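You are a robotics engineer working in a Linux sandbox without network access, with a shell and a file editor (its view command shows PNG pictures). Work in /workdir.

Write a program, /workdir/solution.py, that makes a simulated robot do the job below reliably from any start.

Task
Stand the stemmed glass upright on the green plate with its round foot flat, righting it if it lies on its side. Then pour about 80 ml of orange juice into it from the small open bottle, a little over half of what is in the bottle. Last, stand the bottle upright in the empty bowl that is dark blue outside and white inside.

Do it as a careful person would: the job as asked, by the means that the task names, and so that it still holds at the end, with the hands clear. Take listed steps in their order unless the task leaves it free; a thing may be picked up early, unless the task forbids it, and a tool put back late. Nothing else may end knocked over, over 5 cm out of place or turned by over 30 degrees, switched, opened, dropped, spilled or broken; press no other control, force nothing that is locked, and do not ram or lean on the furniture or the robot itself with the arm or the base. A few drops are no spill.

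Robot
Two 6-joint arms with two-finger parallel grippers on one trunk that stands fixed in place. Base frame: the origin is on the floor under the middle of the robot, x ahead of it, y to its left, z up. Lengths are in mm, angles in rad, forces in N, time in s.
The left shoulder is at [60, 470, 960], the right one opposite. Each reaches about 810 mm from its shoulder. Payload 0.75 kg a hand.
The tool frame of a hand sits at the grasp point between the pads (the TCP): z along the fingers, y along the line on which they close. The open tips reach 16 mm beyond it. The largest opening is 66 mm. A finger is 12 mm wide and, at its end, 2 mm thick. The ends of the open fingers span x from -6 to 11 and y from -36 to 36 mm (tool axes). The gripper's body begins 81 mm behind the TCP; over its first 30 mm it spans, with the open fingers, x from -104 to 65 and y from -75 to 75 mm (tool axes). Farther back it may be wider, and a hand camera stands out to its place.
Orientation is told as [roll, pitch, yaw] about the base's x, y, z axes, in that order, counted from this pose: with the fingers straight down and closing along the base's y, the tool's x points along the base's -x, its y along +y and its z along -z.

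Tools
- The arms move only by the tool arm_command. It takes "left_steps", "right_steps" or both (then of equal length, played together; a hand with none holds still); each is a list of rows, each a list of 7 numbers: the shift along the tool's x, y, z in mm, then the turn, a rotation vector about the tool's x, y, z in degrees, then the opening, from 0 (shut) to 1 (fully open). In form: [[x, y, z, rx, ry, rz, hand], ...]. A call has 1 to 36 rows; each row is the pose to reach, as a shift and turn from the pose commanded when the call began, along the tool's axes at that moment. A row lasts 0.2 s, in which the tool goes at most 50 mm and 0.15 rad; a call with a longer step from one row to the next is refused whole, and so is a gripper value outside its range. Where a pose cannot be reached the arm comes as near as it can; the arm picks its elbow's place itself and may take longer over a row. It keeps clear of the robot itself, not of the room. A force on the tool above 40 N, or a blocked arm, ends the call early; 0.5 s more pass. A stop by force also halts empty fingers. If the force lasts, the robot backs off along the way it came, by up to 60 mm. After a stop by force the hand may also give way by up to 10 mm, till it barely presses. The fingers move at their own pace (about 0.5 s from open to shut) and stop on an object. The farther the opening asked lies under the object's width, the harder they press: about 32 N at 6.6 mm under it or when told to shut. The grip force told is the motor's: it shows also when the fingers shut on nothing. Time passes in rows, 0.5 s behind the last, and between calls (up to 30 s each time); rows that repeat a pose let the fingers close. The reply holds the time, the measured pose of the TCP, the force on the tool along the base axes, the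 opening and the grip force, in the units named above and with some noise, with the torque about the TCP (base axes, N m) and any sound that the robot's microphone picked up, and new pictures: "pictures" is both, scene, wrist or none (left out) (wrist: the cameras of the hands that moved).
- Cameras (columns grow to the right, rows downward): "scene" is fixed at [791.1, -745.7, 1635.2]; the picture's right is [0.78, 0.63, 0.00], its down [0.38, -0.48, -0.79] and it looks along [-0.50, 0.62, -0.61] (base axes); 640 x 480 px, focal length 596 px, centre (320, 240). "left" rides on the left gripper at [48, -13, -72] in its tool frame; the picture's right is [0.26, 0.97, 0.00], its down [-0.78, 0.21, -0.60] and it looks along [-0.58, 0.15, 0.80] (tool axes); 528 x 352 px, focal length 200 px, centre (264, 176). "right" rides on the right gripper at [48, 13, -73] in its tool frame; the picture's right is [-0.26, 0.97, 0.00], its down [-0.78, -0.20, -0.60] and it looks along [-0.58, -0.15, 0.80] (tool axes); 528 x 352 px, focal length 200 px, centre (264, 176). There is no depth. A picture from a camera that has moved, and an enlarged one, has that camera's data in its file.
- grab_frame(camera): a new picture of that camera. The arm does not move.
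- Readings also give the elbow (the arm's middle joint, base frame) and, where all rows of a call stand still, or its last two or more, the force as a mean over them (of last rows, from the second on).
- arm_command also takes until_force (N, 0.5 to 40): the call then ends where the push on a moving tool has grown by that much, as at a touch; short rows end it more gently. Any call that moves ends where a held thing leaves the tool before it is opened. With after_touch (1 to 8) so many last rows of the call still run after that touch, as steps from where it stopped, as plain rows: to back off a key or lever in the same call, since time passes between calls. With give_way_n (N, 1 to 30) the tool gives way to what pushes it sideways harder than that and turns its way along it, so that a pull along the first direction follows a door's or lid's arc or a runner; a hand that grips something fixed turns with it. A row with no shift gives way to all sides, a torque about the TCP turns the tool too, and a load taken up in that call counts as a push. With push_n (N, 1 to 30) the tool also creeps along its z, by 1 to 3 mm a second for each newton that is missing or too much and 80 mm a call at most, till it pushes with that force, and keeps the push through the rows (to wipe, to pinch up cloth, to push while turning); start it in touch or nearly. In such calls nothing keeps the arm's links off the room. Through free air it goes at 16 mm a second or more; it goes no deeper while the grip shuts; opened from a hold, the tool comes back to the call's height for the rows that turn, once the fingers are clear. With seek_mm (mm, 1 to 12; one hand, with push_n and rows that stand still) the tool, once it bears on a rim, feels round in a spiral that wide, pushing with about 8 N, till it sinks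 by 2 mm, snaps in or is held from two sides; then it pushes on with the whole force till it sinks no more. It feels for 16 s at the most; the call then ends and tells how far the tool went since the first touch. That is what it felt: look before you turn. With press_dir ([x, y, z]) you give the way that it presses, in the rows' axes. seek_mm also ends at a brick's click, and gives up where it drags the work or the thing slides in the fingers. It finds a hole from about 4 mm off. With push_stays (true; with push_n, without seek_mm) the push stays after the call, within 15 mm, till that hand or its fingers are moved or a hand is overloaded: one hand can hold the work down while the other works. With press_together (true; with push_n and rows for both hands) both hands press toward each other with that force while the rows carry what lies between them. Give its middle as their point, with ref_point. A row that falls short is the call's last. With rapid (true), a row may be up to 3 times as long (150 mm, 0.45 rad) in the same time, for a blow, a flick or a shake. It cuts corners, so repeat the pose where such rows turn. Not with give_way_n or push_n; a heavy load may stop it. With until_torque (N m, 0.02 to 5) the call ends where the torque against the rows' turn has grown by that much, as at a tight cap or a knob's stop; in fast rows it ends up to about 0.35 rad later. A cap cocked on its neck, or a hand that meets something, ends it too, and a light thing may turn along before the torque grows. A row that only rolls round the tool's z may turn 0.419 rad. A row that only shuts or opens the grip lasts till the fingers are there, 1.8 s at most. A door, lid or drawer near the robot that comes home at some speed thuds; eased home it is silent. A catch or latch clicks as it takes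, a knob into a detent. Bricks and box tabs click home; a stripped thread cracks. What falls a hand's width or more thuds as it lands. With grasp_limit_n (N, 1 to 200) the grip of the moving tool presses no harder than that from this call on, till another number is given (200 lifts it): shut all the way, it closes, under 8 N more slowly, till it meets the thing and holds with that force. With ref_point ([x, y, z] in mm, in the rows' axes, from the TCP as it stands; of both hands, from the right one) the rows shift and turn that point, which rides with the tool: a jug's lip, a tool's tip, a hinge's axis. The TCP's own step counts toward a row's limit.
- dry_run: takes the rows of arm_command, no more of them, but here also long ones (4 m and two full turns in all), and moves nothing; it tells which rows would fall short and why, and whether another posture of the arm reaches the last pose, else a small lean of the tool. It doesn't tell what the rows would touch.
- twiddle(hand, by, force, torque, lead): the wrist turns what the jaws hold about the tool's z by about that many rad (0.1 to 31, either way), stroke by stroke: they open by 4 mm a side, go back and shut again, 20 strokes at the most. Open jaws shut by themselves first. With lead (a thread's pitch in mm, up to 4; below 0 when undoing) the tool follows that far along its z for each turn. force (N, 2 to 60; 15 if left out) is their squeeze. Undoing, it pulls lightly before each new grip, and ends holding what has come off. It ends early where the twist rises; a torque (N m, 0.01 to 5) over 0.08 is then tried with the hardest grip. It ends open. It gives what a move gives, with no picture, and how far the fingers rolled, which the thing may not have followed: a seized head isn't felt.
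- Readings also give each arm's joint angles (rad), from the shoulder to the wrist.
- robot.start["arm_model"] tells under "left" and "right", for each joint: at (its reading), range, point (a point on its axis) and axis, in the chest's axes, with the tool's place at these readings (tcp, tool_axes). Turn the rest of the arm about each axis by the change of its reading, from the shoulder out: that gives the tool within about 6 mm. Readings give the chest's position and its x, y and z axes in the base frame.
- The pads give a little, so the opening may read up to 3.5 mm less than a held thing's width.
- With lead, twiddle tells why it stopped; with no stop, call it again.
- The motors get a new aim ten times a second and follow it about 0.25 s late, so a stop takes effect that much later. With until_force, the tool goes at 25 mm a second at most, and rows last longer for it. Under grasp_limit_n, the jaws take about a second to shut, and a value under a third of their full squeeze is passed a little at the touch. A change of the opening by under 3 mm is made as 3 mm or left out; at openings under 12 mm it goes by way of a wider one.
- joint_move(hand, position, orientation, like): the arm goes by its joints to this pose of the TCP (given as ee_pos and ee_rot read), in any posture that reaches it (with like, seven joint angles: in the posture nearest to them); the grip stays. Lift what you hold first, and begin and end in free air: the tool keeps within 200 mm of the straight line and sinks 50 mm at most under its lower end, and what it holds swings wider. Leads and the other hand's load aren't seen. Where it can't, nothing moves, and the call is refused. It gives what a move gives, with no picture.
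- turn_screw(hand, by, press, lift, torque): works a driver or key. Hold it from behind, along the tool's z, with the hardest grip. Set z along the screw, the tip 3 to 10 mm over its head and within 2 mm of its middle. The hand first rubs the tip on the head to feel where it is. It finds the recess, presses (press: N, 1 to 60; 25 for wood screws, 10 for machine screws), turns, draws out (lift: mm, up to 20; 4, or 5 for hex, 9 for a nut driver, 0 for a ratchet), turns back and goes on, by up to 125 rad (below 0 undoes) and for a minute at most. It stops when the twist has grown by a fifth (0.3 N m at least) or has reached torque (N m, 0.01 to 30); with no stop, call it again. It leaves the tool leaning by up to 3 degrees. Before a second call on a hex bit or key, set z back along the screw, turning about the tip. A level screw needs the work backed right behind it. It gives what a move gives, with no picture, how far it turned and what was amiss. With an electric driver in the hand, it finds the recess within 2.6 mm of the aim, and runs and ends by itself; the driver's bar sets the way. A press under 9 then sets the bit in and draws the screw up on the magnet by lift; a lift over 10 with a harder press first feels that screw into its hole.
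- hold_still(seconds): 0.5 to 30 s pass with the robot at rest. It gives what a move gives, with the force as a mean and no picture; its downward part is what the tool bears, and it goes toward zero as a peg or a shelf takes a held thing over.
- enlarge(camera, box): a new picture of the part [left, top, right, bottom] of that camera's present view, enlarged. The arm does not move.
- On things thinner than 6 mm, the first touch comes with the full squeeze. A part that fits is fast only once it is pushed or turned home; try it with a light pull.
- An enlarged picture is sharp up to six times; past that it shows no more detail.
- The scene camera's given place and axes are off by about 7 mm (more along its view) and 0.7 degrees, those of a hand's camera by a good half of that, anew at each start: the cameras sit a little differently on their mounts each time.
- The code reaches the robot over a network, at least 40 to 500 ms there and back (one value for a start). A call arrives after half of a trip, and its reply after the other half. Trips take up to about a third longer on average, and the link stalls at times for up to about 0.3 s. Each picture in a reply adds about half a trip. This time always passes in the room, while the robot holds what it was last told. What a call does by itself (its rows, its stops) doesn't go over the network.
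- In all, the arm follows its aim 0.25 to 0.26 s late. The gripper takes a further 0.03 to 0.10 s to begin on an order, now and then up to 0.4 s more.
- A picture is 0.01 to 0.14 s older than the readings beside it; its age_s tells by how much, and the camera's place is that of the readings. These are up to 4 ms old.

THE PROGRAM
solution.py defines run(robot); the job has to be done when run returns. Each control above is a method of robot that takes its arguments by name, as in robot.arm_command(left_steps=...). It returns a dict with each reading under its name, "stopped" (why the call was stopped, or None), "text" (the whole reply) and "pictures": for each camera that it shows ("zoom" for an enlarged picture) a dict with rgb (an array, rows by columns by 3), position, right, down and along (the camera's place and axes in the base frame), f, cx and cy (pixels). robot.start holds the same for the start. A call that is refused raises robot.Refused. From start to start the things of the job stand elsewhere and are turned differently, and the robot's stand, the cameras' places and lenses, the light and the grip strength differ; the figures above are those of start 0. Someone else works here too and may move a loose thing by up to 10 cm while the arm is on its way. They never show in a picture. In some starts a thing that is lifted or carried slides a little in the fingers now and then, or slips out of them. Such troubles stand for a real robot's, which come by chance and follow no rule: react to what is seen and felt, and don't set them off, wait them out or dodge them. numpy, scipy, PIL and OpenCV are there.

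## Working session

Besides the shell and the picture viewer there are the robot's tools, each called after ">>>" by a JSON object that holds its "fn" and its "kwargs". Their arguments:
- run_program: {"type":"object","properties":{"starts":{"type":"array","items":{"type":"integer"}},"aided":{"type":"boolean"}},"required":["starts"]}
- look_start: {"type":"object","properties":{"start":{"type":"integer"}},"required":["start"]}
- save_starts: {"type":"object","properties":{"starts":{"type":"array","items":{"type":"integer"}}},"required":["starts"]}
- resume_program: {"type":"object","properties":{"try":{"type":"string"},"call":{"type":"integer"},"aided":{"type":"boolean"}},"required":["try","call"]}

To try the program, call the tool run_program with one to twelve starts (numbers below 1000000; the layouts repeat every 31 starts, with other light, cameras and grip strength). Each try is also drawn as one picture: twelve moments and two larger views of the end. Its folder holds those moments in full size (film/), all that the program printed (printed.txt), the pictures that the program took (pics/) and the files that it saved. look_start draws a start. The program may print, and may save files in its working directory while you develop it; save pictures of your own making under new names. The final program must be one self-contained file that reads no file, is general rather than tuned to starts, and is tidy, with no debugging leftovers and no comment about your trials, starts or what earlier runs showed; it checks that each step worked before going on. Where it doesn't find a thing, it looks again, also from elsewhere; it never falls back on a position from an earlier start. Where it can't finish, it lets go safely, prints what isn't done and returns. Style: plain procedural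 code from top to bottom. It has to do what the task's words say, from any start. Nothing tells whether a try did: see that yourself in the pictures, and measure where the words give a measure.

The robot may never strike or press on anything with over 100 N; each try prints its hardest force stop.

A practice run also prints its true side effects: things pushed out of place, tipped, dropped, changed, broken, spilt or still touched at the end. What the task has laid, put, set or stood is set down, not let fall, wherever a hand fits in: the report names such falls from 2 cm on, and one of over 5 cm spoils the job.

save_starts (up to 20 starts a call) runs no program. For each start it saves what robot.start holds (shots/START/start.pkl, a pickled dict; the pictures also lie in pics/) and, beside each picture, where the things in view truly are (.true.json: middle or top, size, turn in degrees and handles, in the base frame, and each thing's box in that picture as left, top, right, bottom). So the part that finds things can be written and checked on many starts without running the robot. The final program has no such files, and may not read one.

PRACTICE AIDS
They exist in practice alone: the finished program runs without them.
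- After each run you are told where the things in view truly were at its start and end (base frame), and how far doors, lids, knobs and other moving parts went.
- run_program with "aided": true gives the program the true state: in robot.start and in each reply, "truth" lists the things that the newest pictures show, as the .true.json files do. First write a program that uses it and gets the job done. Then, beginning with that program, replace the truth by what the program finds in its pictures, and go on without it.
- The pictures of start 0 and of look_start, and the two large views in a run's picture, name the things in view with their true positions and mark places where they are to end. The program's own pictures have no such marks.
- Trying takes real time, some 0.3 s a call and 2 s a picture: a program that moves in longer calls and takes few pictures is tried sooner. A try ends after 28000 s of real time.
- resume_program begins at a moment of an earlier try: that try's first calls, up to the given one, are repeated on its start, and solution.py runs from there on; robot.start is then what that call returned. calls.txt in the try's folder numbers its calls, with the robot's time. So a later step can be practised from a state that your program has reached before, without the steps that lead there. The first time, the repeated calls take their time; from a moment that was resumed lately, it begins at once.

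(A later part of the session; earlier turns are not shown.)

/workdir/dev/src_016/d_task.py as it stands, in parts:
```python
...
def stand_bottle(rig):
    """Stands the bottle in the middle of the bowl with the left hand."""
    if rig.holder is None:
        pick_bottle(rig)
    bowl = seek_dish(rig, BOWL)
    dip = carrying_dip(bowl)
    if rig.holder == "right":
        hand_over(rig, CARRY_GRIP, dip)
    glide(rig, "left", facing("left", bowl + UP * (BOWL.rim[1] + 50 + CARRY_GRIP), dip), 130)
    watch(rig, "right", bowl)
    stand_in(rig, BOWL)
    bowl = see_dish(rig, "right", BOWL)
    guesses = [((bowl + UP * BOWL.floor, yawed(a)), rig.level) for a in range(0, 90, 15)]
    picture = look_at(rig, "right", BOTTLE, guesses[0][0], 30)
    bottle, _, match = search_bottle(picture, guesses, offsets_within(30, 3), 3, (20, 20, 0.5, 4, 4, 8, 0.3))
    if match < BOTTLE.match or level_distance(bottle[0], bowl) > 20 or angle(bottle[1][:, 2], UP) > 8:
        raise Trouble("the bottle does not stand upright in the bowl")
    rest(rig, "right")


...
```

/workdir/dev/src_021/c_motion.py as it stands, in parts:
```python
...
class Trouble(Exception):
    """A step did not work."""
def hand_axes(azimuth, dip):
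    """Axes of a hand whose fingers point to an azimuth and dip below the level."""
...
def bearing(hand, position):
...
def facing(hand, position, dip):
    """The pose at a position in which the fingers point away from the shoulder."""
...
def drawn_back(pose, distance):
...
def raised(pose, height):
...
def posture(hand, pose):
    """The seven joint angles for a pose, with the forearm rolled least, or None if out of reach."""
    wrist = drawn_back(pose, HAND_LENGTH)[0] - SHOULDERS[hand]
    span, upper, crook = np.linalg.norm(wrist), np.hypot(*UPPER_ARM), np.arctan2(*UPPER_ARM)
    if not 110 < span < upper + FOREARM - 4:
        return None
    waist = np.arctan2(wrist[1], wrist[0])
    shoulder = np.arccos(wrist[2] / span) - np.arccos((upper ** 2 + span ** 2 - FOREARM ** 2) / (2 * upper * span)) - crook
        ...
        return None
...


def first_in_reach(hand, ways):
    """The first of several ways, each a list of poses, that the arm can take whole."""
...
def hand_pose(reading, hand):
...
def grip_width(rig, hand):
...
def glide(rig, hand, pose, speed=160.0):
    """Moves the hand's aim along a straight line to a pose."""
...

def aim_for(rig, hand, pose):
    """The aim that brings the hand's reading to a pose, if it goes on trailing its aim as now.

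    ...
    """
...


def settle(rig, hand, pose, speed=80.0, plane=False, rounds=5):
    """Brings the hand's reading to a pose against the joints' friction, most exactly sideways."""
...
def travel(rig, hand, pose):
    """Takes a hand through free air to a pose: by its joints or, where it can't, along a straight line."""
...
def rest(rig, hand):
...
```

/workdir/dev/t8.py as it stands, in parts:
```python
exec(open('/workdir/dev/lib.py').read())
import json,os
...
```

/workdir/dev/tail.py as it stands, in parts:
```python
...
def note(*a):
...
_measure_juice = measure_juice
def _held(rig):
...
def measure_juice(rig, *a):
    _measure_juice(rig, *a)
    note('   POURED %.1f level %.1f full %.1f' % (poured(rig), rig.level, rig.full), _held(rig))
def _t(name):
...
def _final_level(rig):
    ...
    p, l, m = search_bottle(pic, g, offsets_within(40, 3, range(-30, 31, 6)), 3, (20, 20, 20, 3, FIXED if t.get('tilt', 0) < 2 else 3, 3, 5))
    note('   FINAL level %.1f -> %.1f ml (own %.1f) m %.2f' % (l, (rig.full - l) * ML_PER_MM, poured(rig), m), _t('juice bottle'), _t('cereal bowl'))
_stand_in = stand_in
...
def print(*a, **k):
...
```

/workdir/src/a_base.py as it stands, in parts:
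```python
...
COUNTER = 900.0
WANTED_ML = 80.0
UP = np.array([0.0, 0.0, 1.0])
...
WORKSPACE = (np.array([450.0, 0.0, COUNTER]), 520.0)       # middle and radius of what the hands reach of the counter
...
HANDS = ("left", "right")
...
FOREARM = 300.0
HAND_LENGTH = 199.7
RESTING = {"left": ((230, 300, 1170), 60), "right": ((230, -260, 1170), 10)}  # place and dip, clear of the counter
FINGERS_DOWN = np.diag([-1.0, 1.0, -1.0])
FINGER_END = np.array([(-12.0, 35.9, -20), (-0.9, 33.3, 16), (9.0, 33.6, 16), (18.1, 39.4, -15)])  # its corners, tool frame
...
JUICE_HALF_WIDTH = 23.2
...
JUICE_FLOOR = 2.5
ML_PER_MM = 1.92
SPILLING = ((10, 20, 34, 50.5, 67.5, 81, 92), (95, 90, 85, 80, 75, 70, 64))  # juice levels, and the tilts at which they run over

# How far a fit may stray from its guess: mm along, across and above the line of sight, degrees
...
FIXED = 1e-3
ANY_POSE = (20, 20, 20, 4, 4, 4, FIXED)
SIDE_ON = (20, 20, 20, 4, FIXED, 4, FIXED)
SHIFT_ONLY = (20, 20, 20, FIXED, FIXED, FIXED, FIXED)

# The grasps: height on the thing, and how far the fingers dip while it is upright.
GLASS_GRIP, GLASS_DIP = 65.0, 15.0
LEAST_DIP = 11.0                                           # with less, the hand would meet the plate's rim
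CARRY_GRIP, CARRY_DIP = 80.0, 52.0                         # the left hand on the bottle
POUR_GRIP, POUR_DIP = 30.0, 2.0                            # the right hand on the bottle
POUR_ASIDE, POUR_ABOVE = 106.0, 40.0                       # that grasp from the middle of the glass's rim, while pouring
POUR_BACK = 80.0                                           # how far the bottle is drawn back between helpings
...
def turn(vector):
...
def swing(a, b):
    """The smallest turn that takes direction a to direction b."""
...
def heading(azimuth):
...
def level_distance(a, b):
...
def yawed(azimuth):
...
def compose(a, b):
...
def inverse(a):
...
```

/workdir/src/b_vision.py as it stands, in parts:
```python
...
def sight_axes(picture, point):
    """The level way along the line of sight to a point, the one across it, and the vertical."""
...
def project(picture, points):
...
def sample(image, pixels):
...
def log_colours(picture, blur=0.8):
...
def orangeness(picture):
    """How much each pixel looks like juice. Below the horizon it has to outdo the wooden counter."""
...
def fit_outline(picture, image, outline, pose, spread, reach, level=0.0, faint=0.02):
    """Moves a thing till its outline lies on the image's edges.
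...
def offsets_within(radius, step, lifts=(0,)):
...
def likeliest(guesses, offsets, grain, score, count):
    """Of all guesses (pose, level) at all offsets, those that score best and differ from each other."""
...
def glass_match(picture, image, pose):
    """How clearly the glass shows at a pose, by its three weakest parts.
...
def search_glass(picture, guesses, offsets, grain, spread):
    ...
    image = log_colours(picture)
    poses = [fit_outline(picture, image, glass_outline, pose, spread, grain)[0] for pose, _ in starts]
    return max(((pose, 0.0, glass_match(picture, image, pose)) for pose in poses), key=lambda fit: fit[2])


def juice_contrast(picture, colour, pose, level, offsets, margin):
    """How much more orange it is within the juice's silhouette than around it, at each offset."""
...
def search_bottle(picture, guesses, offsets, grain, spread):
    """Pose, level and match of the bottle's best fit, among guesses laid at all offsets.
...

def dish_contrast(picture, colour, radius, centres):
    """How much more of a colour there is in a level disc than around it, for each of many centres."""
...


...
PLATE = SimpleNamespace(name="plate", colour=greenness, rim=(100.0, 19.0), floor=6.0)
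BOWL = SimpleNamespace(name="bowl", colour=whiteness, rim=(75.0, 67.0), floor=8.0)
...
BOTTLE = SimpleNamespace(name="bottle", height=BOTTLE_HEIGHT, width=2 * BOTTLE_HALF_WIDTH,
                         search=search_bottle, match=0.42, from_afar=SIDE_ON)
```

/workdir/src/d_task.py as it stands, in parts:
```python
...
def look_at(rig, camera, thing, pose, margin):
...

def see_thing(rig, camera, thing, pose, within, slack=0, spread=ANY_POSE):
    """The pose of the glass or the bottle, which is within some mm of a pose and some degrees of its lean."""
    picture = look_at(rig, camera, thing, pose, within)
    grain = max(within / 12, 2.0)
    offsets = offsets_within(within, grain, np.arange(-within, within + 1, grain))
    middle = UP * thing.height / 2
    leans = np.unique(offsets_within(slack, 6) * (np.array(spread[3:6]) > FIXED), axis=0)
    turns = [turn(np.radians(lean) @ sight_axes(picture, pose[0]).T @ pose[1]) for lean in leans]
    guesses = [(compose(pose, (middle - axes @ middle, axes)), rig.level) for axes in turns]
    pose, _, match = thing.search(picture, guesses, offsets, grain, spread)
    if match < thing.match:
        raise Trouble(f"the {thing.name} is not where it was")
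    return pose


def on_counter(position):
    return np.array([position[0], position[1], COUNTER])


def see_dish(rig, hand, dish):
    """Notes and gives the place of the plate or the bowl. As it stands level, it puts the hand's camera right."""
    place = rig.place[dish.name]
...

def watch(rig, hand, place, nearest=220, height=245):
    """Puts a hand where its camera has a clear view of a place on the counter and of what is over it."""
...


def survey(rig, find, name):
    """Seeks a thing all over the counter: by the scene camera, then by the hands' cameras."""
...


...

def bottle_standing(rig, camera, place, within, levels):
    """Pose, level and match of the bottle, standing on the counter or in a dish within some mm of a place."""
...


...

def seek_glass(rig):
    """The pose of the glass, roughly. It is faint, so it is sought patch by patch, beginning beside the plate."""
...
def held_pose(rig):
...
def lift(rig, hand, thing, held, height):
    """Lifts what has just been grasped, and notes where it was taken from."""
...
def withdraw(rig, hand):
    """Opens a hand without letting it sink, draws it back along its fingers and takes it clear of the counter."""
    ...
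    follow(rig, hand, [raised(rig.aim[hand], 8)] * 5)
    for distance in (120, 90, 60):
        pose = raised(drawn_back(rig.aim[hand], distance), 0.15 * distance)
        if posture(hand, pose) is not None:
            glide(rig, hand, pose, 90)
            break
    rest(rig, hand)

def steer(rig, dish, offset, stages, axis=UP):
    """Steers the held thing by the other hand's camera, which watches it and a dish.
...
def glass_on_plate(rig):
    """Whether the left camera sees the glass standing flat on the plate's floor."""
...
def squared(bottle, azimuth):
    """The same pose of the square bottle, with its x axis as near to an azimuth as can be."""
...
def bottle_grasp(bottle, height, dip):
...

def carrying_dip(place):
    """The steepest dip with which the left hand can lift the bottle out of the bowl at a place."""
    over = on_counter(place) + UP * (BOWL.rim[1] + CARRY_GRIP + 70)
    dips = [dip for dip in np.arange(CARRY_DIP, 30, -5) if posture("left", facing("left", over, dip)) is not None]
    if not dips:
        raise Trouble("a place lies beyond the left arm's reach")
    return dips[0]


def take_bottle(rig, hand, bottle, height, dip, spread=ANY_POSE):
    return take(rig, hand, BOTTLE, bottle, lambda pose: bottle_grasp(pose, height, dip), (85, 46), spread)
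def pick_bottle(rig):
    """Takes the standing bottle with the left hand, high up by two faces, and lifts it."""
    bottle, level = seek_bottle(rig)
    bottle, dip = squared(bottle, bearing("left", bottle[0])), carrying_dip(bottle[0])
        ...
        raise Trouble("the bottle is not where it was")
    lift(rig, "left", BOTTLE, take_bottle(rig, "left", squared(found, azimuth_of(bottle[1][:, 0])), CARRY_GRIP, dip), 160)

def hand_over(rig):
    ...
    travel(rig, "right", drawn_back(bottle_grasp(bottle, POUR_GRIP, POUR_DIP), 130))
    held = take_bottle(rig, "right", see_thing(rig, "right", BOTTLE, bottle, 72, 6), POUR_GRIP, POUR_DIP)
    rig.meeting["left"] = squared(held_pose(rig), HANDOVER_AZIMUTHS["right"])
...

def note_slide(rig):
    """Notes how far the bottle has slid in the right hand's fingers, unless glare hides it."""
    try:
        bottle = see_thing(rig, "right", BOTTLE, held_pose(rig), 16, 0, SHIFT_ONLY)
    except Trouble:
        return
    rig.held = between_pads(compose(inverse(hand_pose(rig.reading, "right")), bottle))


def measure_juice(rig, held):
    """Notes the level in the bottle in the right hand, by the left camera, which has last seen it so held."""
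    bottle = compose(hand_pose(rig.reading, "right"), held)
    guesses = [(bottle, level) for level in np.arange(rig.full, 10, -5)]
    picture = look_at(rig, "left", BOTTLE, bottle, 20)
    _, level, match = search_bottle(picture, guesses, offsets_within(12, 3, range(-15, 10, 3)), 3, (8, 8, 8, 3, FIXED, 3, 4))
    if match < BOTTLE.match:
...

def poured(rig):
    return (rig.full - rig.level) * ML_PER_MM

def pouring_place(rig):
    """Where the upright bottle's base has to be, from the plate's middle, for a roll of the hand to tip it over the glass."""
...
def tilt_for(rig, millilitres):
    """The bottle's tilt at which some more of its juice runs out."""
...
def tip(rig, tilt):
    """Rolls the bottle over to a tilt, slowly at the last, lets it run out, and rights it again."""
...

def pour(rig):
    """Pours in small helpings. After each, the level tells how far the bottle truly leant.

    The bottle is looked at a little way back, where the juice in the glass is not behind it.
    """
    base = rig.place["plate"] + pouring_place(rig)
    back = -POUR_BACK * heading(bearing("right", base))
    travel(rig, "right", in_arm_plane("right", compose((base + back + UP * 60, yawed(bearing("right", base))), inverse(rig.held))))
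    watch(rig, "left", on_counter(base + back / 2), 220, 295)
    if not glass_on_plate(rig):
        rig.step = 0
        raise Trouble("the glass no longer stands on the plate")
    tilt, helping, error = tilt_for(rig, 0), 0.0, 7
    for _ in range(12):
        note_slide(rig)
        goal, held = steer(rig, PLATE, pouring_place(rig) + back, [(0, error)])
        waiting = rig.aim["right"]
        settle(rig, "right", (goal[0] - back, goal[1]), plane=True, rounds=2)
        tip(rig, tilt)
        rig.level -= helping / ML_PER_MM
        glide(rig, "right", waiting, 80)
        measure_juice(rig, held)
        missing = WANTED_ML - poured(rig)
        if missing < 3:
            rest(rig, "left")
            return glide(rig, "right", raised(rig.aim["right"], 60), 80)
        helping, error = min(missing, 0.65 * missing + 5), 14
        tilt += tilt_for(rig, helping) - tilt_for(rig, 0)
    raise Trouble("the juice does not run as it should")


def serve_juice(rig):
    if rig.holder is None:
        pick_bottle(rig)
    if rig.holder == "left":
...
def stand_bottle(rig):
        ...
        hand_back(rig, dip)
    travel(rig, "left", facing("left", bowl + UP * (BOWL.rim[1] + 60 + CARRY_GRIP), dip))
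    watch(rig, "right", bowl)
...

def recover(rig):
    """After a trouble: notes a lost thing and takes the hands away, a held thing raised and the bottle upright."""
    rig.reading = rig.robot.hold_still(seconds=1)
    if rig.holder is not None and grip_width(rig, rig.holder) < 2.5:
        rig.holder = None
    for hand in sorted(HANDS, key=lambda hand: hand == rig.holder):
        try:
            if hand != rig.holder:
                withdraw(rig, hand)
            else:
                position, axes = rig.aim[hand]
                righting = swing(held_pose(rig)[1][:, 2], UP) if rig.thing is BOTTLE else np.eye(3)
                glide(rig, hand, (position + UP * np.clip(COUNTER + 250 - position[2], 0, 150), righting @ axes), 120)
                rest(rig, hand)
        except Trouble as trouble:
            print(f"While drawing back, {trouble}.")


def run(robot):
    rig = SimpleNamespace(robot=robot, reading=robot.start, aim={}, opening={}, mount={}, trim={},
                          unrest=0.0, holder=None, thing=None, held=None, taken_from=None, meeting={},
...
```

```bash
cd /workdir && cat > dev/ed.py <<'EOF'
def sub(f,a,b):
    f={'a':'src/a_base.py','b':'src/b_vision.py','c':'src/c_motion.py','d':'src/d_task.py','t':'dev/tail.py'}[f]
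    s=open('/workdir/'+f).read(); assert s.count(a)==1,(f,a,s.count(a)); open('/workdir/'+f,'w').write(s.replace(a,b))
def between(f,a,b,new):
    f={'a':'src/a_base.py','b':'src/b_vision.py','c':'src/c_motion.py','d':'src/d_task.py','t':'dev/tail.py'}[f]
    s=open('/workdir/'+f).read(); assert s.count(a)==1,(f,a,s.count(a)); i=s.index(a); j=s.index(b,i+1) if b else len(s); open('/workdir/'+f,'w').write(s[:i]+new+s[j:])
EOF
python - <<'EOF'
exec(open('/workdir/dev/ed.py').read())
sub('a','HAND_LENGTH = 199.7\n','HAND_LENGTH = 199.7\nLONGEST_SPAN = 582.0                                       # shoulder to wrist; a straighter arm feels forces that aren\'t there\n')
sub('c','if not 110 < span < upper + FOREARM - 4:','if not 110 < span < LONGEST_SPAN:')
sub('a','SHIFT_ONLY = (20, 20, 20, FIXED, FIXED, FIXED, FIXED)\n','SHIFT_ONLY = (20, 20, 20, FIXED, FIXED, FIXED, FIXED)\nPOSE_AND_LEVEL = (20, 20, 20, 4, 4, 4, 12)\nLEVEL_AT_REST = (8, 8, 5, 3, FIXED, 3, 24)\n')
sub('a','POUR_GRIP, POUR_DIP = 30.0, 2.0 ','POUR_GRIP, POUR_DIP = 34.0, 2.0 ')
sub('a','POUR_ASIDE, POUR_ABOVE = 106.0, 40.0 ','POUR_ASIDE, POUR_ABOVE = 98.0, 40.0  ')
sub('b','return max(((pose, 0.0, glass_match(picture, image, pose)) for pose in poses), key=lambda fit: fit[2])',
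        'return max(((pose, level, glass_match(picture, image, pose)) for pose, level in fits), key=lambda fit: fit[2])')
sub('b','poses = [fit_outline(picture, image, glass_outline, pose, spread, grain)[0] for pose, _ in starts]',
        'fits = [fit_outline(picture, image, glass_outline, pose, spread, grain, level)[:2] for pose, level in starts]')
sub('b','def dish_contrast(','''def juice_floor(picture, bottle):
    """The height on a bottle at which its juice begins, from close by: its side is purer in colour than its underside."""
    heights = np.arange(-25, 35, 0.25)
    face = np.array([(-JUICE_HALF_WIDTH, y, 0) for y in range(-8, 9)]) + heights[:, None, None] * UP
    tint = np.median(sample(log_colours(picture), project(picture, bottle[0] + face @ bottle[1].T)) @ [1, 0, -1], axis=1)
    return heights[(tint > 0.75 * tint.max()).argmax()]


def dish_contrast(''')
between('d','def see_thing(','def on_counter','''def see_thing(rig, camera, thing, pose, within, slack=0, spread=ANY_POSE):
    """The pose of the glass or the bottle, which is within some mm of a pose and some degrees of its lean.

    Where the spread leaves the juice's level free, that is noted too.
    """
    picture = look_at(rig, camera, thing, pose, within)
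    grain = max(within / 12, 2.0)
    offsets = offsets_within(within, grain, np.arange(-within, within + 1, grain))
    middle = UP * thing.height / 2
    leans = np.unique(offsets_within(slack, 6) * (np.array(spread[3:6]) > FIXED), axis=0)
    turns = [turn(np.radians(lean) @ sight_axes(picture, pose[0]).T @ pose[1]) for lean in leans]
    levels = [rig.level] + [level for level in LEVELS if abs(level - rig.level) < spread[6]]
    guesses = [(compose(pose, (middle - axes @ middle, axes)), level) for axes in turns for level in levels]
    pose, level, match = thing.search(picture, guesses, offsets, grain, spread)
    if match < thing.match:
        raise Trouble(f"the {thing.name} is not where it was")
    rig.level = level
    return pose


''')
sub('a','ML_PER_MM = 1.92\n','ML_PER_MM = 1.92\nLEVELS = range(14, 92, 6)                                  # the levels that a search begins with\n')
between('d','def watch(','def survey','''def watch(rig, hand, place, height=245, azimuth=None):
    """Puts a hand where its camera has a clear view of a place on the counter and of what is over it.

    It looks the way that the arm points or, as nearly as it reaches, toward a given azimuth.
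    """
    own = bearing(hand, place)
    wanted = own if azimuth is None else azimuth
    views = [(a, distance) for a in np.linspace(wanted, own, 10) for distance in range(220, 560, 20)]
    views.sort(key=lambda view: abs(view[0] - wanted) + view[1] / 10)
    ways = ([(place - heading(a) * distance + UP * height, hand_axes(a, 30 + 5500 / distance))] for a, distance in views)
    travel(rig, hand, first_in_reach(hand, ways)[0])


''')
between('d','def bottle_standing(','def seek_glass','''def bottle_standing(rig, camera, place, within):
    """Pose, level and match of the bottle, standing on the counter or in a dish within some mm of a place."""
    levels = [rig.level] if rig.full else range(50, 90, 10)
    guesses = [((on_counter(place), yawed(a)), level) for a in range(0, 90, 15) for level in levels]
    picture = look_at(rig, camera, BOTTLE, guesses[0][0], within)
    spread = (20, 20, 15, 3, FIXED if camera == "scene" else 3, 8, FIXED if rig.full else 5)
    return search_bottle(picture, guesses, offsets_within(within, 4, range(-24, 25, 8)), 4, spread)


def seek_bottle(rig):
    """The pose of the standing bottle, roughly."""
    def find(camera, picture):
        colour, offsets = orangeness(picture), offsets_within(WORKSPACE[1], 6)
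        guess = ((WORKSPACE[0], np.eye(3)), rig.level or 60)
        for (place, _), _ in likeliest([guess], offsets, 15, lambda p, l: juice_contrast(picture, colour, p, l, offsets, 6), 4):
            bottle, _, match = bottle_standing(rig, camera, place, 30)
            if match > BOTTLE.match + 0.1:
                return bottle
    return survey(rig, find, "bottle")


''')
between('d','def carrying_dip(','def take_bottle','''def carrying_dip(place):
    """The steepest dip with which the left hand can lift the bottle out of the bowl at a place."""
    over = on_counter(place) + UP * (BOWL.rim[1] + CARRY_GRIP + 60)
    dips = [dip for dip in np.arange(CARRY_DIP, 30, -3) if posture("left", facing("left", over, dip)) is not None]
    if not dips:
        raise Trouble("a place lies beyond the left arm's reach")
    return dips[0]


''')
between('d','    bottle, level = seek_bottle(rig)','    lift(rig, "left", BOTTLE','''    bottle = seek_bottle(rig)
    bottle, dip = squared(bottle, bearing("left", bottle[0])), carrying_dip(bottle[0])
    travel(rig, "left", drawn_back(bottle_grasp((on_counter(bottle[0]), bottle[1]), CARRY_GRIP + 20, dip), 140))
    found, level, match = bottle_standing(rig, "left", bottle[0], 70)
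    if match < BOTTLE.match + 0.1:
        raise Trouble("the bottle is not where it was")
    rig.level = level
''')
sub('d','''    held = take_bottle(rig, "right", see_thing(rig, "right", BOTTLE, bottle, 72, 6), POUR_GRIP, POUR_DIP)''',
'''    bottle = see_thing(rig, "right", BOTTLE, bottle, 72, 6, POSE_AND_LEVEL)
    held = take_bottle(rig, "right", bottle, POUR_GRIP, POUR_DIP)''')
between('d','def note_slide(','def poured','''def note_slide(rig):
    """Notes how far up the right hand's fingers now hold the bottle, by its own camera."""
    picture = look_at(rig, "right", BOTTLE, held_pose(rig), 20)
    rig.held = compose(rig.held, (UP * (juice_floor(picture, held_pose(rig)) - JUICE_FLOOR), np.eye(3)))


def measure_juice(rig, held):
    """Notes the level in the bottle in the right hand, by the left camera. Takes and gives its pose from the hand."""
    now = hand_pose(rig.reading, "right")
    held = compose(inverse(now), see_thing(rig, "left", BOTTLE, compose(now, held), 12, 0, LEVEL_AT_REST))
    rig.full = rig.full or rig.level
    return held


''')
sub('d','    return (rig.full - rig.level) * ML_PER_MM','    return max(rig.full - rig.level, 0) * ML_PER_MM')
between('d','def pour(rig)','def serve_juice','''def pour(rig):
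    """Pours in small helpings. After each, the level tells how far the bottle truly leant.

    The left camera looks at it a little way back from the glass and from the front, where no finger hides the juice.
    """
    base = rig.place["plate"] + pouring_place(rig)
    azimuth = bearing("right", base)
    back = -POUR_BACK * heading(azimuth)
    travel(rig, "right", compose((base + back + UP * 60, yawed(azimuth)), inverse(rig.held)))
    watch(rig, "left", on_counter(base + back / 2), 285, azimuth - 140)
    if not glass_on_plate(rig):
        rig.step = 0
        raise Trouble("the glass no longer stands on the plate")
    note_slide(rig)
    goal, held = steer(rig, PLATE, pouring_place(rig) + back, [(0, 7)])
    waiting, plate, tilt = rig.aim["right"], rig.place["plate"], None
    for _ in range(12):
        held = measure_juice(rig, held)
        missing = WANTED_ML - poured(rig)
        if missing < 3:
            rest(rig, "left")
            return glide(rig, "right", raised(rig.aim["right"], 60), 80)
        if level_distance(see_dish(rig, "left", PLATE), plate) > 12:
            raise Trouble("the plate has been moved")
        helping = 0.0 if tilt is None else min(missing, 0.65 * missing + 5)
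        tilt = tilt_for(rig, 0) if tilt is None else tilt + tilt_for(rig, helping) - tilt_for(rig, 0)
        settle(rig, "right", (goal[0] - back, goal[1]), plane=True, rounds=2)
        tip(rig, tilt)
        rig.level -= helping / ML_PER_MM
        glide(rig, "right", waiting, 80)
    raise Trouble("the juice does not run as it should")


''')
sub('d','bowl + UP * (BOWL.rim[1] + 60 + CARRY_GRIP)','bowl + UP * (BOWL.rim[1] + 50 + CARRY_GRIP)')
between('d','def recover(','def run(robot)','''def recover(rig):
    """After a trouble: notes a lost thing and takes the hands away, a held thing raised and the bottle upright."""
    rig.reading = rig.robot.hold_still(seconds=1)
    if rig.holder is not None and grip_width(rig, rig.holder) < 2.5:
        rig.holder = None
    for hand in sorted(HANDS, key=lambda hand: hand == rig.holder):
        try:
            if hand != rig.holder:
                withdraw(rig, hand)
            else:
                position, axes = rig.aim[hand]
                righting = swing(held_pose(rig)[1][:, 2], UP) if rig.thing is BOTTLE else np.eye(3)
                heights = np.linspace(np.clip(COUNTER + 250 - position[2], 0, 150), 0, 8)
                glide_in_reach(rig, hand, [raised((position, righting @ axes), height) for height in heights], 120)
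                rest(rig, hand)
        except Trouble as trouble:
            print(f"While drawing back, {trouble}.")


''')
sub('d','''    for distance in (120, 90, 60):
        pose = raised(drawn_back(rig.aim[hand], distance), 0.15 * distance)
        if posture(hand, pose) is not None:
            glide(rig, hand, pose, 90)
            break
''','''    glide_in_reach(rig, hand, [raised(drawn_back(rig.aim[hand], distance), 0.15 * distance) for distance in (120, 90, 60)], 90)
''')
sub('c','def aim_for(','''def glide_in_reach(rig, hand, poses, speed):
    """Glides to the first of some poses that is in reach, if there is one."""
    for pose in poses:
        if posture(hand, pose) is not None:
            return glide(rig, hand, pose, speed)


def aim_for(''')
sub('t','''    _measure_juice(rig, *a)
    note('   POURED %.1f level %.1f full %.1f' % (poured(rig), rig.level, rig.full), _held(rig))''','''    r = _measure_juice(rig, *a)
    note('   POURED %.1f level %.1f full %.1f' % (poured(rig), rig.level, rig.full), _held(rig))
    return r''')
sub('t',"(rig.full - l) * ML_PER_MM, poured(rig), m)","(rig.full - l) * ML_PER_MM, poured(rig), m)")
EOF
./build.sh dev/tail.py
```

```text
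1346 solution.py
```

>>> {"fn": "run_program", "kwargs": {"starts": [2,25,3,13], "aided": true}}

```text
start 2: the program ran to its end; ended at 359 s after 206 calls; force stops 0; side effects: none; picture: runs/023_start2/film.png
truly, at the start (base frame, mm): coupe glass middle [517.0, -382.0, 948.0], turned -160.0 degrees; side plate middle [548.0, -180.0, 910.0], turned 72.0 degrees; juice bottle middle [460.0, 274.0, 964.0], turned -48.0 degrees; cereal bowl middle [565.0, 60.0, 934.0], turned -90.0 degrees; lid middle [530.0, -530.0, 1007.0], turned -90.0 degrees; tea tin middle [530.0, -530.0, 956.0], turned -90.0 degrees
truly, at the end (base frame, mm): coupe glass middle [550.0, -180.0, 983.0], turned -164.0 degrees; side plate middle [548.0, -180.0, 910.0], turned 72.0 degrees; juice bottle middle [564.0, 60.0, 972.0], turned -40.0 degrees; cereal bowl middle [565.0, 60.0, 934.0], turned -90.0 degrees; lid middle [530.0, -530.0, 1007.0], turned -90.0 degrees
truly, parts that move: spray rocker turns from 12 (shut) to 0 (open) degrees: 0 at the start, 0 to 0 on the way, 0 at the end; pause button slides from 3 (shut) to 0 (open) mm: -0 at the start, -0 to -0 on the way, -0 at the end; spray head slides from 0 (shut) to 150 (open) mm: -0 at the start, -0 to -0 on the way, -0 at the end; strainer knob slides from 0 (shut) to 4 (open) mm: 0 at the start, 0 to 0 on the way, 0 at the end; top drawer slides from 0 (shut) to 475 (open) mm: 0 at the start, 0 to 0 on the way, 0 at the end; toaster browning dial turns from 0 (shut) to 250 (open) degrees: 100 at the start, 100 to 100 on the way, 100 at the end
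Done: the glass stands on the plate with about 81 ml in it, the bottle in the bowl.

start 25: the program ran to its end; ended at 396 s after 225 calls; force stops 0; side effects: none; picture: runs/023_start25/film.png
truly, at the start (base frame, mm): coupe glass middle [517.0, -382.0, 948.0], turned -160.0 degrees; side plate middle [491.0, -184.0, 910.0], turned 74.0 degrees; juice bottle middle [556.0, 222.0, 964.0], turned 92.0 degrees; cereal bowl middle [565.0, 60.0, 934.0], turned -90.0 degrees; lid middle [530.0, -530.0, 1007.0], turned -90.0 degrees; tea tin middle [530.0, -530.0, 956.0], turned -90.0 degrees
truly, at the end (base frame, mm): coupe glass middle [494.0, -185.0, 983.0], turned -161.0 degrees; side plate middle [491.0, -184.0, 910.0], turned 74.0 degrees; juice bottle middle [562.0, 60.0, 972.0], turned 52.0 degrees; cereal bowl middle [565.0, 60.0, 934.0], turned -90.0 degrees; lid middle [530.0, -530.0, 1007.0], turned -90.0 degrees
truly, parts that move: spray rocker turns from 12 (shut) to 0 (open) degrees: 0 at the start, 0 to 0 on the way, 0 at the end; spray head slides from 0 (shut) to 150 (open) mm: -0 at the start, -0 to -0 on the way, -0 at the end; toaster browning dial turns from 0 (shut) to 250 (open) degrees: 100 at the start, 100 to 100 on the way, 100 at the end; top drawer slides from 0 (shut) to 475 (open) mm: 0 at the start, 0 to 0 on the way, 0 at the end; strainer knob slides from 0 (shut) to 4 (open) mm: 0 at the start, 0 to 0 on the way, 0 at the end
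Done: the glass stands on the plate with about 84 ml in it, the bottle in the bowl.

start 3: the program ran to its end; ended at 430 s after 256 calls; force stops 0; side effects: none; picture: runs/023_start3/film.png
truly, at the start (base frame, mm): coupe glass middle [522.0, -370.0, 952.0], turned -138.0 degrees; side plate middle [551.0, -269.0, 910.0], turned -167.0 degrees; juice bottle middle [531.0, 203.0, 964.0], turned 96.0 degrees; cereal bowl middle [556.0, -11.0, 934.0], turned 72.0 degrees; lid middle [530.0, -530.0, 1007.0], turned -90.0 degrees; tea tin middle [530.0, -530.0, 956.0], turned -90.0 degrees
truly, at the end (base frame, mm): coupe glass middle [519.0, -284.0, 983.0], turned -155.0 degrees; side plate middle [512.0, -283.0, 910.0], turned -166.0 degrees; juice bottle middle [535.0, 202.0, 964.0], turned 95.0 degrees; cereal bowl middle [556.0, -11.0, 934.0], turned 72.0 degrees; lid middle [530.0, -530.0, 1007.0], turned -90.0 degrees
truly, parts that move: spray rocker turns from 12 (shut) to 0 (open) degrees: 0 at the start, 0 to 0 on the way, 0 at the end; spray head slides from 0 (shut) to 150 (open) mm: -0 at the start, -0 to -0 on the way, -0 at the end; pause button slides from 3 (shut) to 0 (open) mm: -0 at the start, -0 to -0 on the way, -0 at the end; toaster browning dial turns from 0 (shut) to 250 (open) degrees: 100 at the start, 100 to 100 on the way, 100 at the end
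While standing the glass on the plate: the glass is not where it was.
While standing the bottle in the bowl: the bottle is not where it was.
While standing the bottle in the bowl: the bottle is not where it was.
Not done: standing the bottle in the bowl. About 81 ml are poured.

start 13: the program ran to its end; ended at 500 s after 296 calls; force stops 0; side effects: none; picture: runs/023_start13/film.png
truly, at the start (base frame, mm): coupe glass middle [429.0, -367.0, 952.0], turned -114.0 degrees; side plate middle [442.0, -256.0, 910.0], turned 21.0 degrees; juice bottle middle [366.0, 193.0, 964.0], turned 140.0 degrees; cereal bowl middle [410.0, -39.0, 934.0], turned -179.0 degrees; lid middle [430.0, -530.0, 1007.0], turned -90.0 degrees; tea tin middle [430.0, -530.0, 956.0], turned -90.0 degrees; tea towel middle [433.0, 770.0, 903.0], its own corners [[319.0, 603.0, 901.0], [324.0, 605.0, 903.0], [323.0, 612.0, 904.0], [323.0, 616.0, 906.0]], 27% lying open; slice of bread middle [666.0, 507.0, 926.0]; slice of bread middle [664.0, 510.0, 913.0]; bread plate middle [665.0, 510.0, 910.0], turned -90.0 degrees
truly, at the end (base frame, mm): coupe glass middle [444.0, -259.0, 983.0], turned -159.0 degrees; side plate middle [442.0, -256.0, 910.0], turned 21.0 degrees; juice bottle middle [412.0, -40.0, 972.0], turned 122.0 degrees; cereal bowl middle [410.0, -39.0, 934.0], turned -179.0 degrees; lid middle [430.0, -530.0, 1007.0], turned -90.0 degrees; tea tin middle [430.0, -530.0, 956.0], turned -90.0 degrees
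truly, parts that move: spray rocker turns from 12 (shut) to 0 (open) degrees: 0 at the start, 0 to 0 on the way, 0 at the end; pause button slides from 3 (shut) to 0 (open) mm: -0 at the start, -0 to -0 on the way, -0 at the end; spray head slides from 0 (shut) to 150 (open) mm: -0 at the start, -0 to -0 on the way, -0 at the end
While standing the bottle in the bowl: the bottle is not where it was.
While drawing back, the right arm did not get through: stopped in row 21 (right hand): the arm was blocked; the commanded pose is now the measured one.
While standing the bottle in the bowl: the bottle does not stand upright in the bowl.
Done: the glass stands on the plate with about 82 ml in it, the bottle in the bowl.
```

```bash
cd /workdir && ls runs | tail -8 && wc -l src/*.py && python dev/lg.py 023_start3 | tail -120
```

```text
022_start11
022_start2
022_start25
022_start4
023_start13
023_start2
023_start25
023_start3
  118 src/a_base.py
  390 src/b_vision.py
  189 src/c_motion.py
  521 src/d_task.py
 1218 total
 v3 seek_glass glass [526.8 -450.9 951.2] tilt 80.2 az 88 yaw 0.0 level 0.0 m 0.47 off [7 -5 12]
 v4 pick_glass glass [522.3 -445.5 938.7] tilt 81.1 az 91 yaw 70.5 level 0.0 m 0.46 off [-1 1 -1]
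 v5 take glass [522.6 -445.1 940.4] tilt 81.2 az 91 yaw 70.4 level 0.0 m 0.39 off [-1 1 0]
 v6 take glass [522.1 -445.5 939.7] tilt 81.4 az 91 yaw 68.6 level 0.0 m 0.40 off [-1 1 -1]
 OPEN v7 coupe glass [522.0, -370.0, 952.0] tilt 81 plate [551.0, -269.0, 910.0] tilt 0 bowl [556.0, -11.0, 934.0] tilt 0
 SHUT v8 coupe glass [522.0, -370.0, 951.0] tilt 82 plate [551.0, -269.0, 910.0] tilt 0 bowl [556.0, -11.0, 934.0] tilt 0
 v9 stand_glass glass [559.5 -315.3 960.9] tilt 22.5 az -23 yaw 23.9 level 0.0 m 0.20 off [27 -50 -10]
 HELD glass tcp in thing [-1.4 -0 65.5] dip 1.4 lean 9.6
 v11 steer glass [562.3 -309.2 975.5] tilt 16.5 az -45 yaw 22.2 level 0.0 m 0.26 off [24 -47 -7]
 v13 steer glass [548.6 -275.5 926.8] tilt 11.9 az 76 yaw 26.3 level 0.0 m 0.13 off [11 -26 -9]
!! While standing the glass on the plate: the glass is not where it was.
 v16 stand_glass glass [541.3 -294.8 977.6] tilt 15.5 az -16 yaw 21.0 level 0.0 m 0.23 off [7 -23 -4]
 HELD glass tcp in thing [-1.4 -0 65.5] dip 4.2 lean 6.8
 v18 steer glass [552.4 -291.2 972.5] tilt 6.8 az -12 yaw 20.6 level 0.0 m 0.18 off [4 -15 2]
 v20 steer glass [553.8 -282.6 938.5] tilt 6.5 az 20 yaw 21.8 level 0.0 m 0.27 off [4 -15 2]
 v22 steer glass [550.2 -280.5 916.6] tilt 7.9 az 31 yaw 22.0 level 0.0 m 0.25 off [1 -10 2]
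 ABOVE v23 coupe glass [560.0, -268.0, 993.0] tilt 7 plate [551.0, -269.0, 910.0] tilt 0 bowl [556.0, -11.0, 934.0] tilt 0
 DOWN v24 coupe glass [561.0, -269.0, 983.0] tilt 0 plate [551.0, -269.0, 910.0] tilt 0 bowl [556.0, -11.0, 934.0] tilt 0
 touch -2.3 aim [-0.7 -0.9 -10 ]
 v26 glass_on_plate glass [522.6 -300 906.9] tilt 0.2 az -101 yaw 89.9 level 0.0 m 0.31 off [4 -16 1]
 v27 seek_bottle bottle [538.8 199.2 903.2] tilt 0.2 az -137 yaw 7.0 level 70.2 m 0.70 off [8 -4 3]
 v28 pick_bottle bottle [531.8 191.9 908.9] tilt 2.9 az 170 yaw 4.8 level 70.9 m 0.74 off [-2 -11 9]
 v29 take bottle [531.5 192.5 907 ] tilt 3.4 az 179 yaw 4.5 level 70.9 m 0.80 off [-3 -10 7]
 v30 take bottle [531.1 192.8 905.2] tilt 3.1 az 176 yaw 4.2 level 70.9 m 0.78 off [-3 -10 5]
 OPEN v31 juice bottle [531.0, 203.0, 964.0] tilt 0 plate [512.0, -283.0, 910.0] tilt 0 bowl [556.0, -11.0, 934.0] tilt 0
 SHUT v32 juice bottle [531.0, 201.0, 964.0] tilt 1 plate [512.0, -283.0, 910.0] tilt 0 bowl [556.0, -11.0, 934.0] tilt 0
 v33 hand_over bottle [342.1 105.4 1019.8] tilt 4.3 az -66 yaw 50.7 level 71.7 m 1.07 off [7 -3 -5]
 v34 take bottle [341.7 107.1 1021.9] tilt 5.0 az -69 yaw 48.9 level 71.7 m 1.02 off [8 -3 -3]
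 v35 take bottle [339.6 105 1024.4] tilt 3.8 az -32 yaw 48.7 level 71.7 m 1.06 off [7 -2 -1]
 OPEN v36 juice bottle [336.0, 105.0, 1090.0] tilt 6 plate [512.0, -283.0, 910.0] tilt 0 bowl [556.0, -11.0, 934.0] tilt 0
 SHUT v37 juice bottle [336.0, 104.0, 1090.0] tilt 5 plate [512.0, -283.0, 910.0] tilt 0 bowl [556.0, -11.0, 934.0] tilt 0
 v39 glass_on_plate glass [533.1 -300.8 903.7] tilt 1.1 az -18 yaw 0.0 level 71.7 m 0.41 off [15 -17 -2]
 v41 steer bottle [403.3 -270.3 1115 ] tilt 1.4 az 50 yaw 33.2 level 71.7 m 0.96 off [12 -15 0]
 v43 steer bottle [400.8 -250.4 1068.1] tilt 0.5 az 5 yaw 38.0 level 71.7 m 0.82 off [13 -15 0]
 v44 measure_juice bottle [401.1 -247.3 1069.1] tilt 0.4 az 7 yaw 38.9 level 70.8 m 0.86 off [14 -12 1]
 POURED 0.0 level 70.8 full 70.8 tcp in thing [1.1 0 30.5] dip -1.1
 TIPPED v46 read 74.0 true 75 mouth-glass [4.4 19.7 67.6]
 v47 measure_juice bottle [402.6 -244.9 1059 ] tilt 1.6 az 33 yaw 39.7 level 70.5 m 0.82 off [13 -12 1]
 POURED 0.5 level 70.5 full 70.8 tcp in thing [1.1 0 30.5] dip -1.1
 TIPPED v49 read 82.9 true 84 mouth-glass [3.4 16.1 53.9]
 v50 measure_juice bottle [401.9 -245.6 1060.5] tilt 1.4 az 29 yaw 40.2 level 42.8 m 0.83 off [12 -12 2]
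 POURED 53.7 level 42.8 full 70.8 tcp in thing [1.1 0 30.5] dip -1.1
 TIPPED v52 read 86.3 true 87 mouth-glass [2.9 17.1 50.1]
 v53 measure_juice bottle [401.9 -245.6 1060.8] tilt 1.1 az 39 yaw 38.3 level 32.6 m 0.77 off [12 -12 2]
 POURED 73.2 level 32.6 full 70.8 tcp in thing [1.1 0 30.5] dip -1.1
 TIPPED v55 read 87.5 true 88 mouth-glass [3 15.6 47.8]
 v56 measure_juice bottle [402 -245.6 1059.2] tilt 1.5 az 29 yaw 39.0 level 28.7 m 0.78 off [13 -13 0]
 POURED 80.8 level 28.7 full 70.8 tcp in thing [1.1 0 30.5] dip -1.1
 v58 take bottle [336 96 1062.5] tilt 2.1 az -62 yaw 51.4 level 28.7 m 0.39 off [2 -11 41]
!! While standing the bottle in the bowl: the bottle is not where it was.
REFUSED joint_move it found no way there; nothing moved
 v60 take bottle [325.2 97.4 1032.5] tilt 2.7 az -57 yaw 51.5 level 28.7 m 0.40 off [-8 -9 10]
!! While standing the bottle in the bowl: the bottle is not where it was.
REFUSED joint_move it found no way there; nothing moved
 v61 take bottle [331.9 97.8 1030.7] tilt 2.1 az -42 yaw 51.2 level 28.7 m 0.60 off [-2 -9 9]
 v62 take bottle [329.4 100.2 1032.8] tilt 2.1 az -42 yaw 51.2 level 28.7 m 0.52 off [-5 -6 10]
 OPEN v63 juice bottle [336.0, 105.0, 1087.0] tilt 6 plate [512.0, -283.0, 910.0] tilt 0 bowl [556.0, -11.0, 934.0] tilt 0
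 SHUT v64 juice bottle [336.0, 105.0, 1087.0] tilt 6 plate [512.0, -283.0, 910.0] tilt 0 bowl [556.0, -11.0, 934.0] tilt 0
 ABOVE v65 juice bottle [532.0, 201.0, 987.0] tilt 2 plate [512.0, -283.0, 910.0] tilt 0 bowl [556.0, -11.0, 934.0] tilt 0
 DOWN v66 juice bottle [535.0, 201.0, 964.0] tilt 1 plate [512.0, -283.0, 910.0] tilt 0 bowl [556.0, -11.0, 934.0] tilt 0
 touch -0.1 aim [-1.4 0.9 -2.9]
!! Not done: standing the bottle in the bowl. About 81 ml are poured.
 v67 bottle [541.8 199.3 901 ] tilt 0.1 az 26 yaw 5.9 level 27.5 m 0.70 off [7 -3 1]
 FINAL level 27.5 -> 83.0 ml (own 80.8) m 0.70 [535.0, 202.0, 964.0] tilt 0 [556.0, -11.0, 934.0] tilt 0
```

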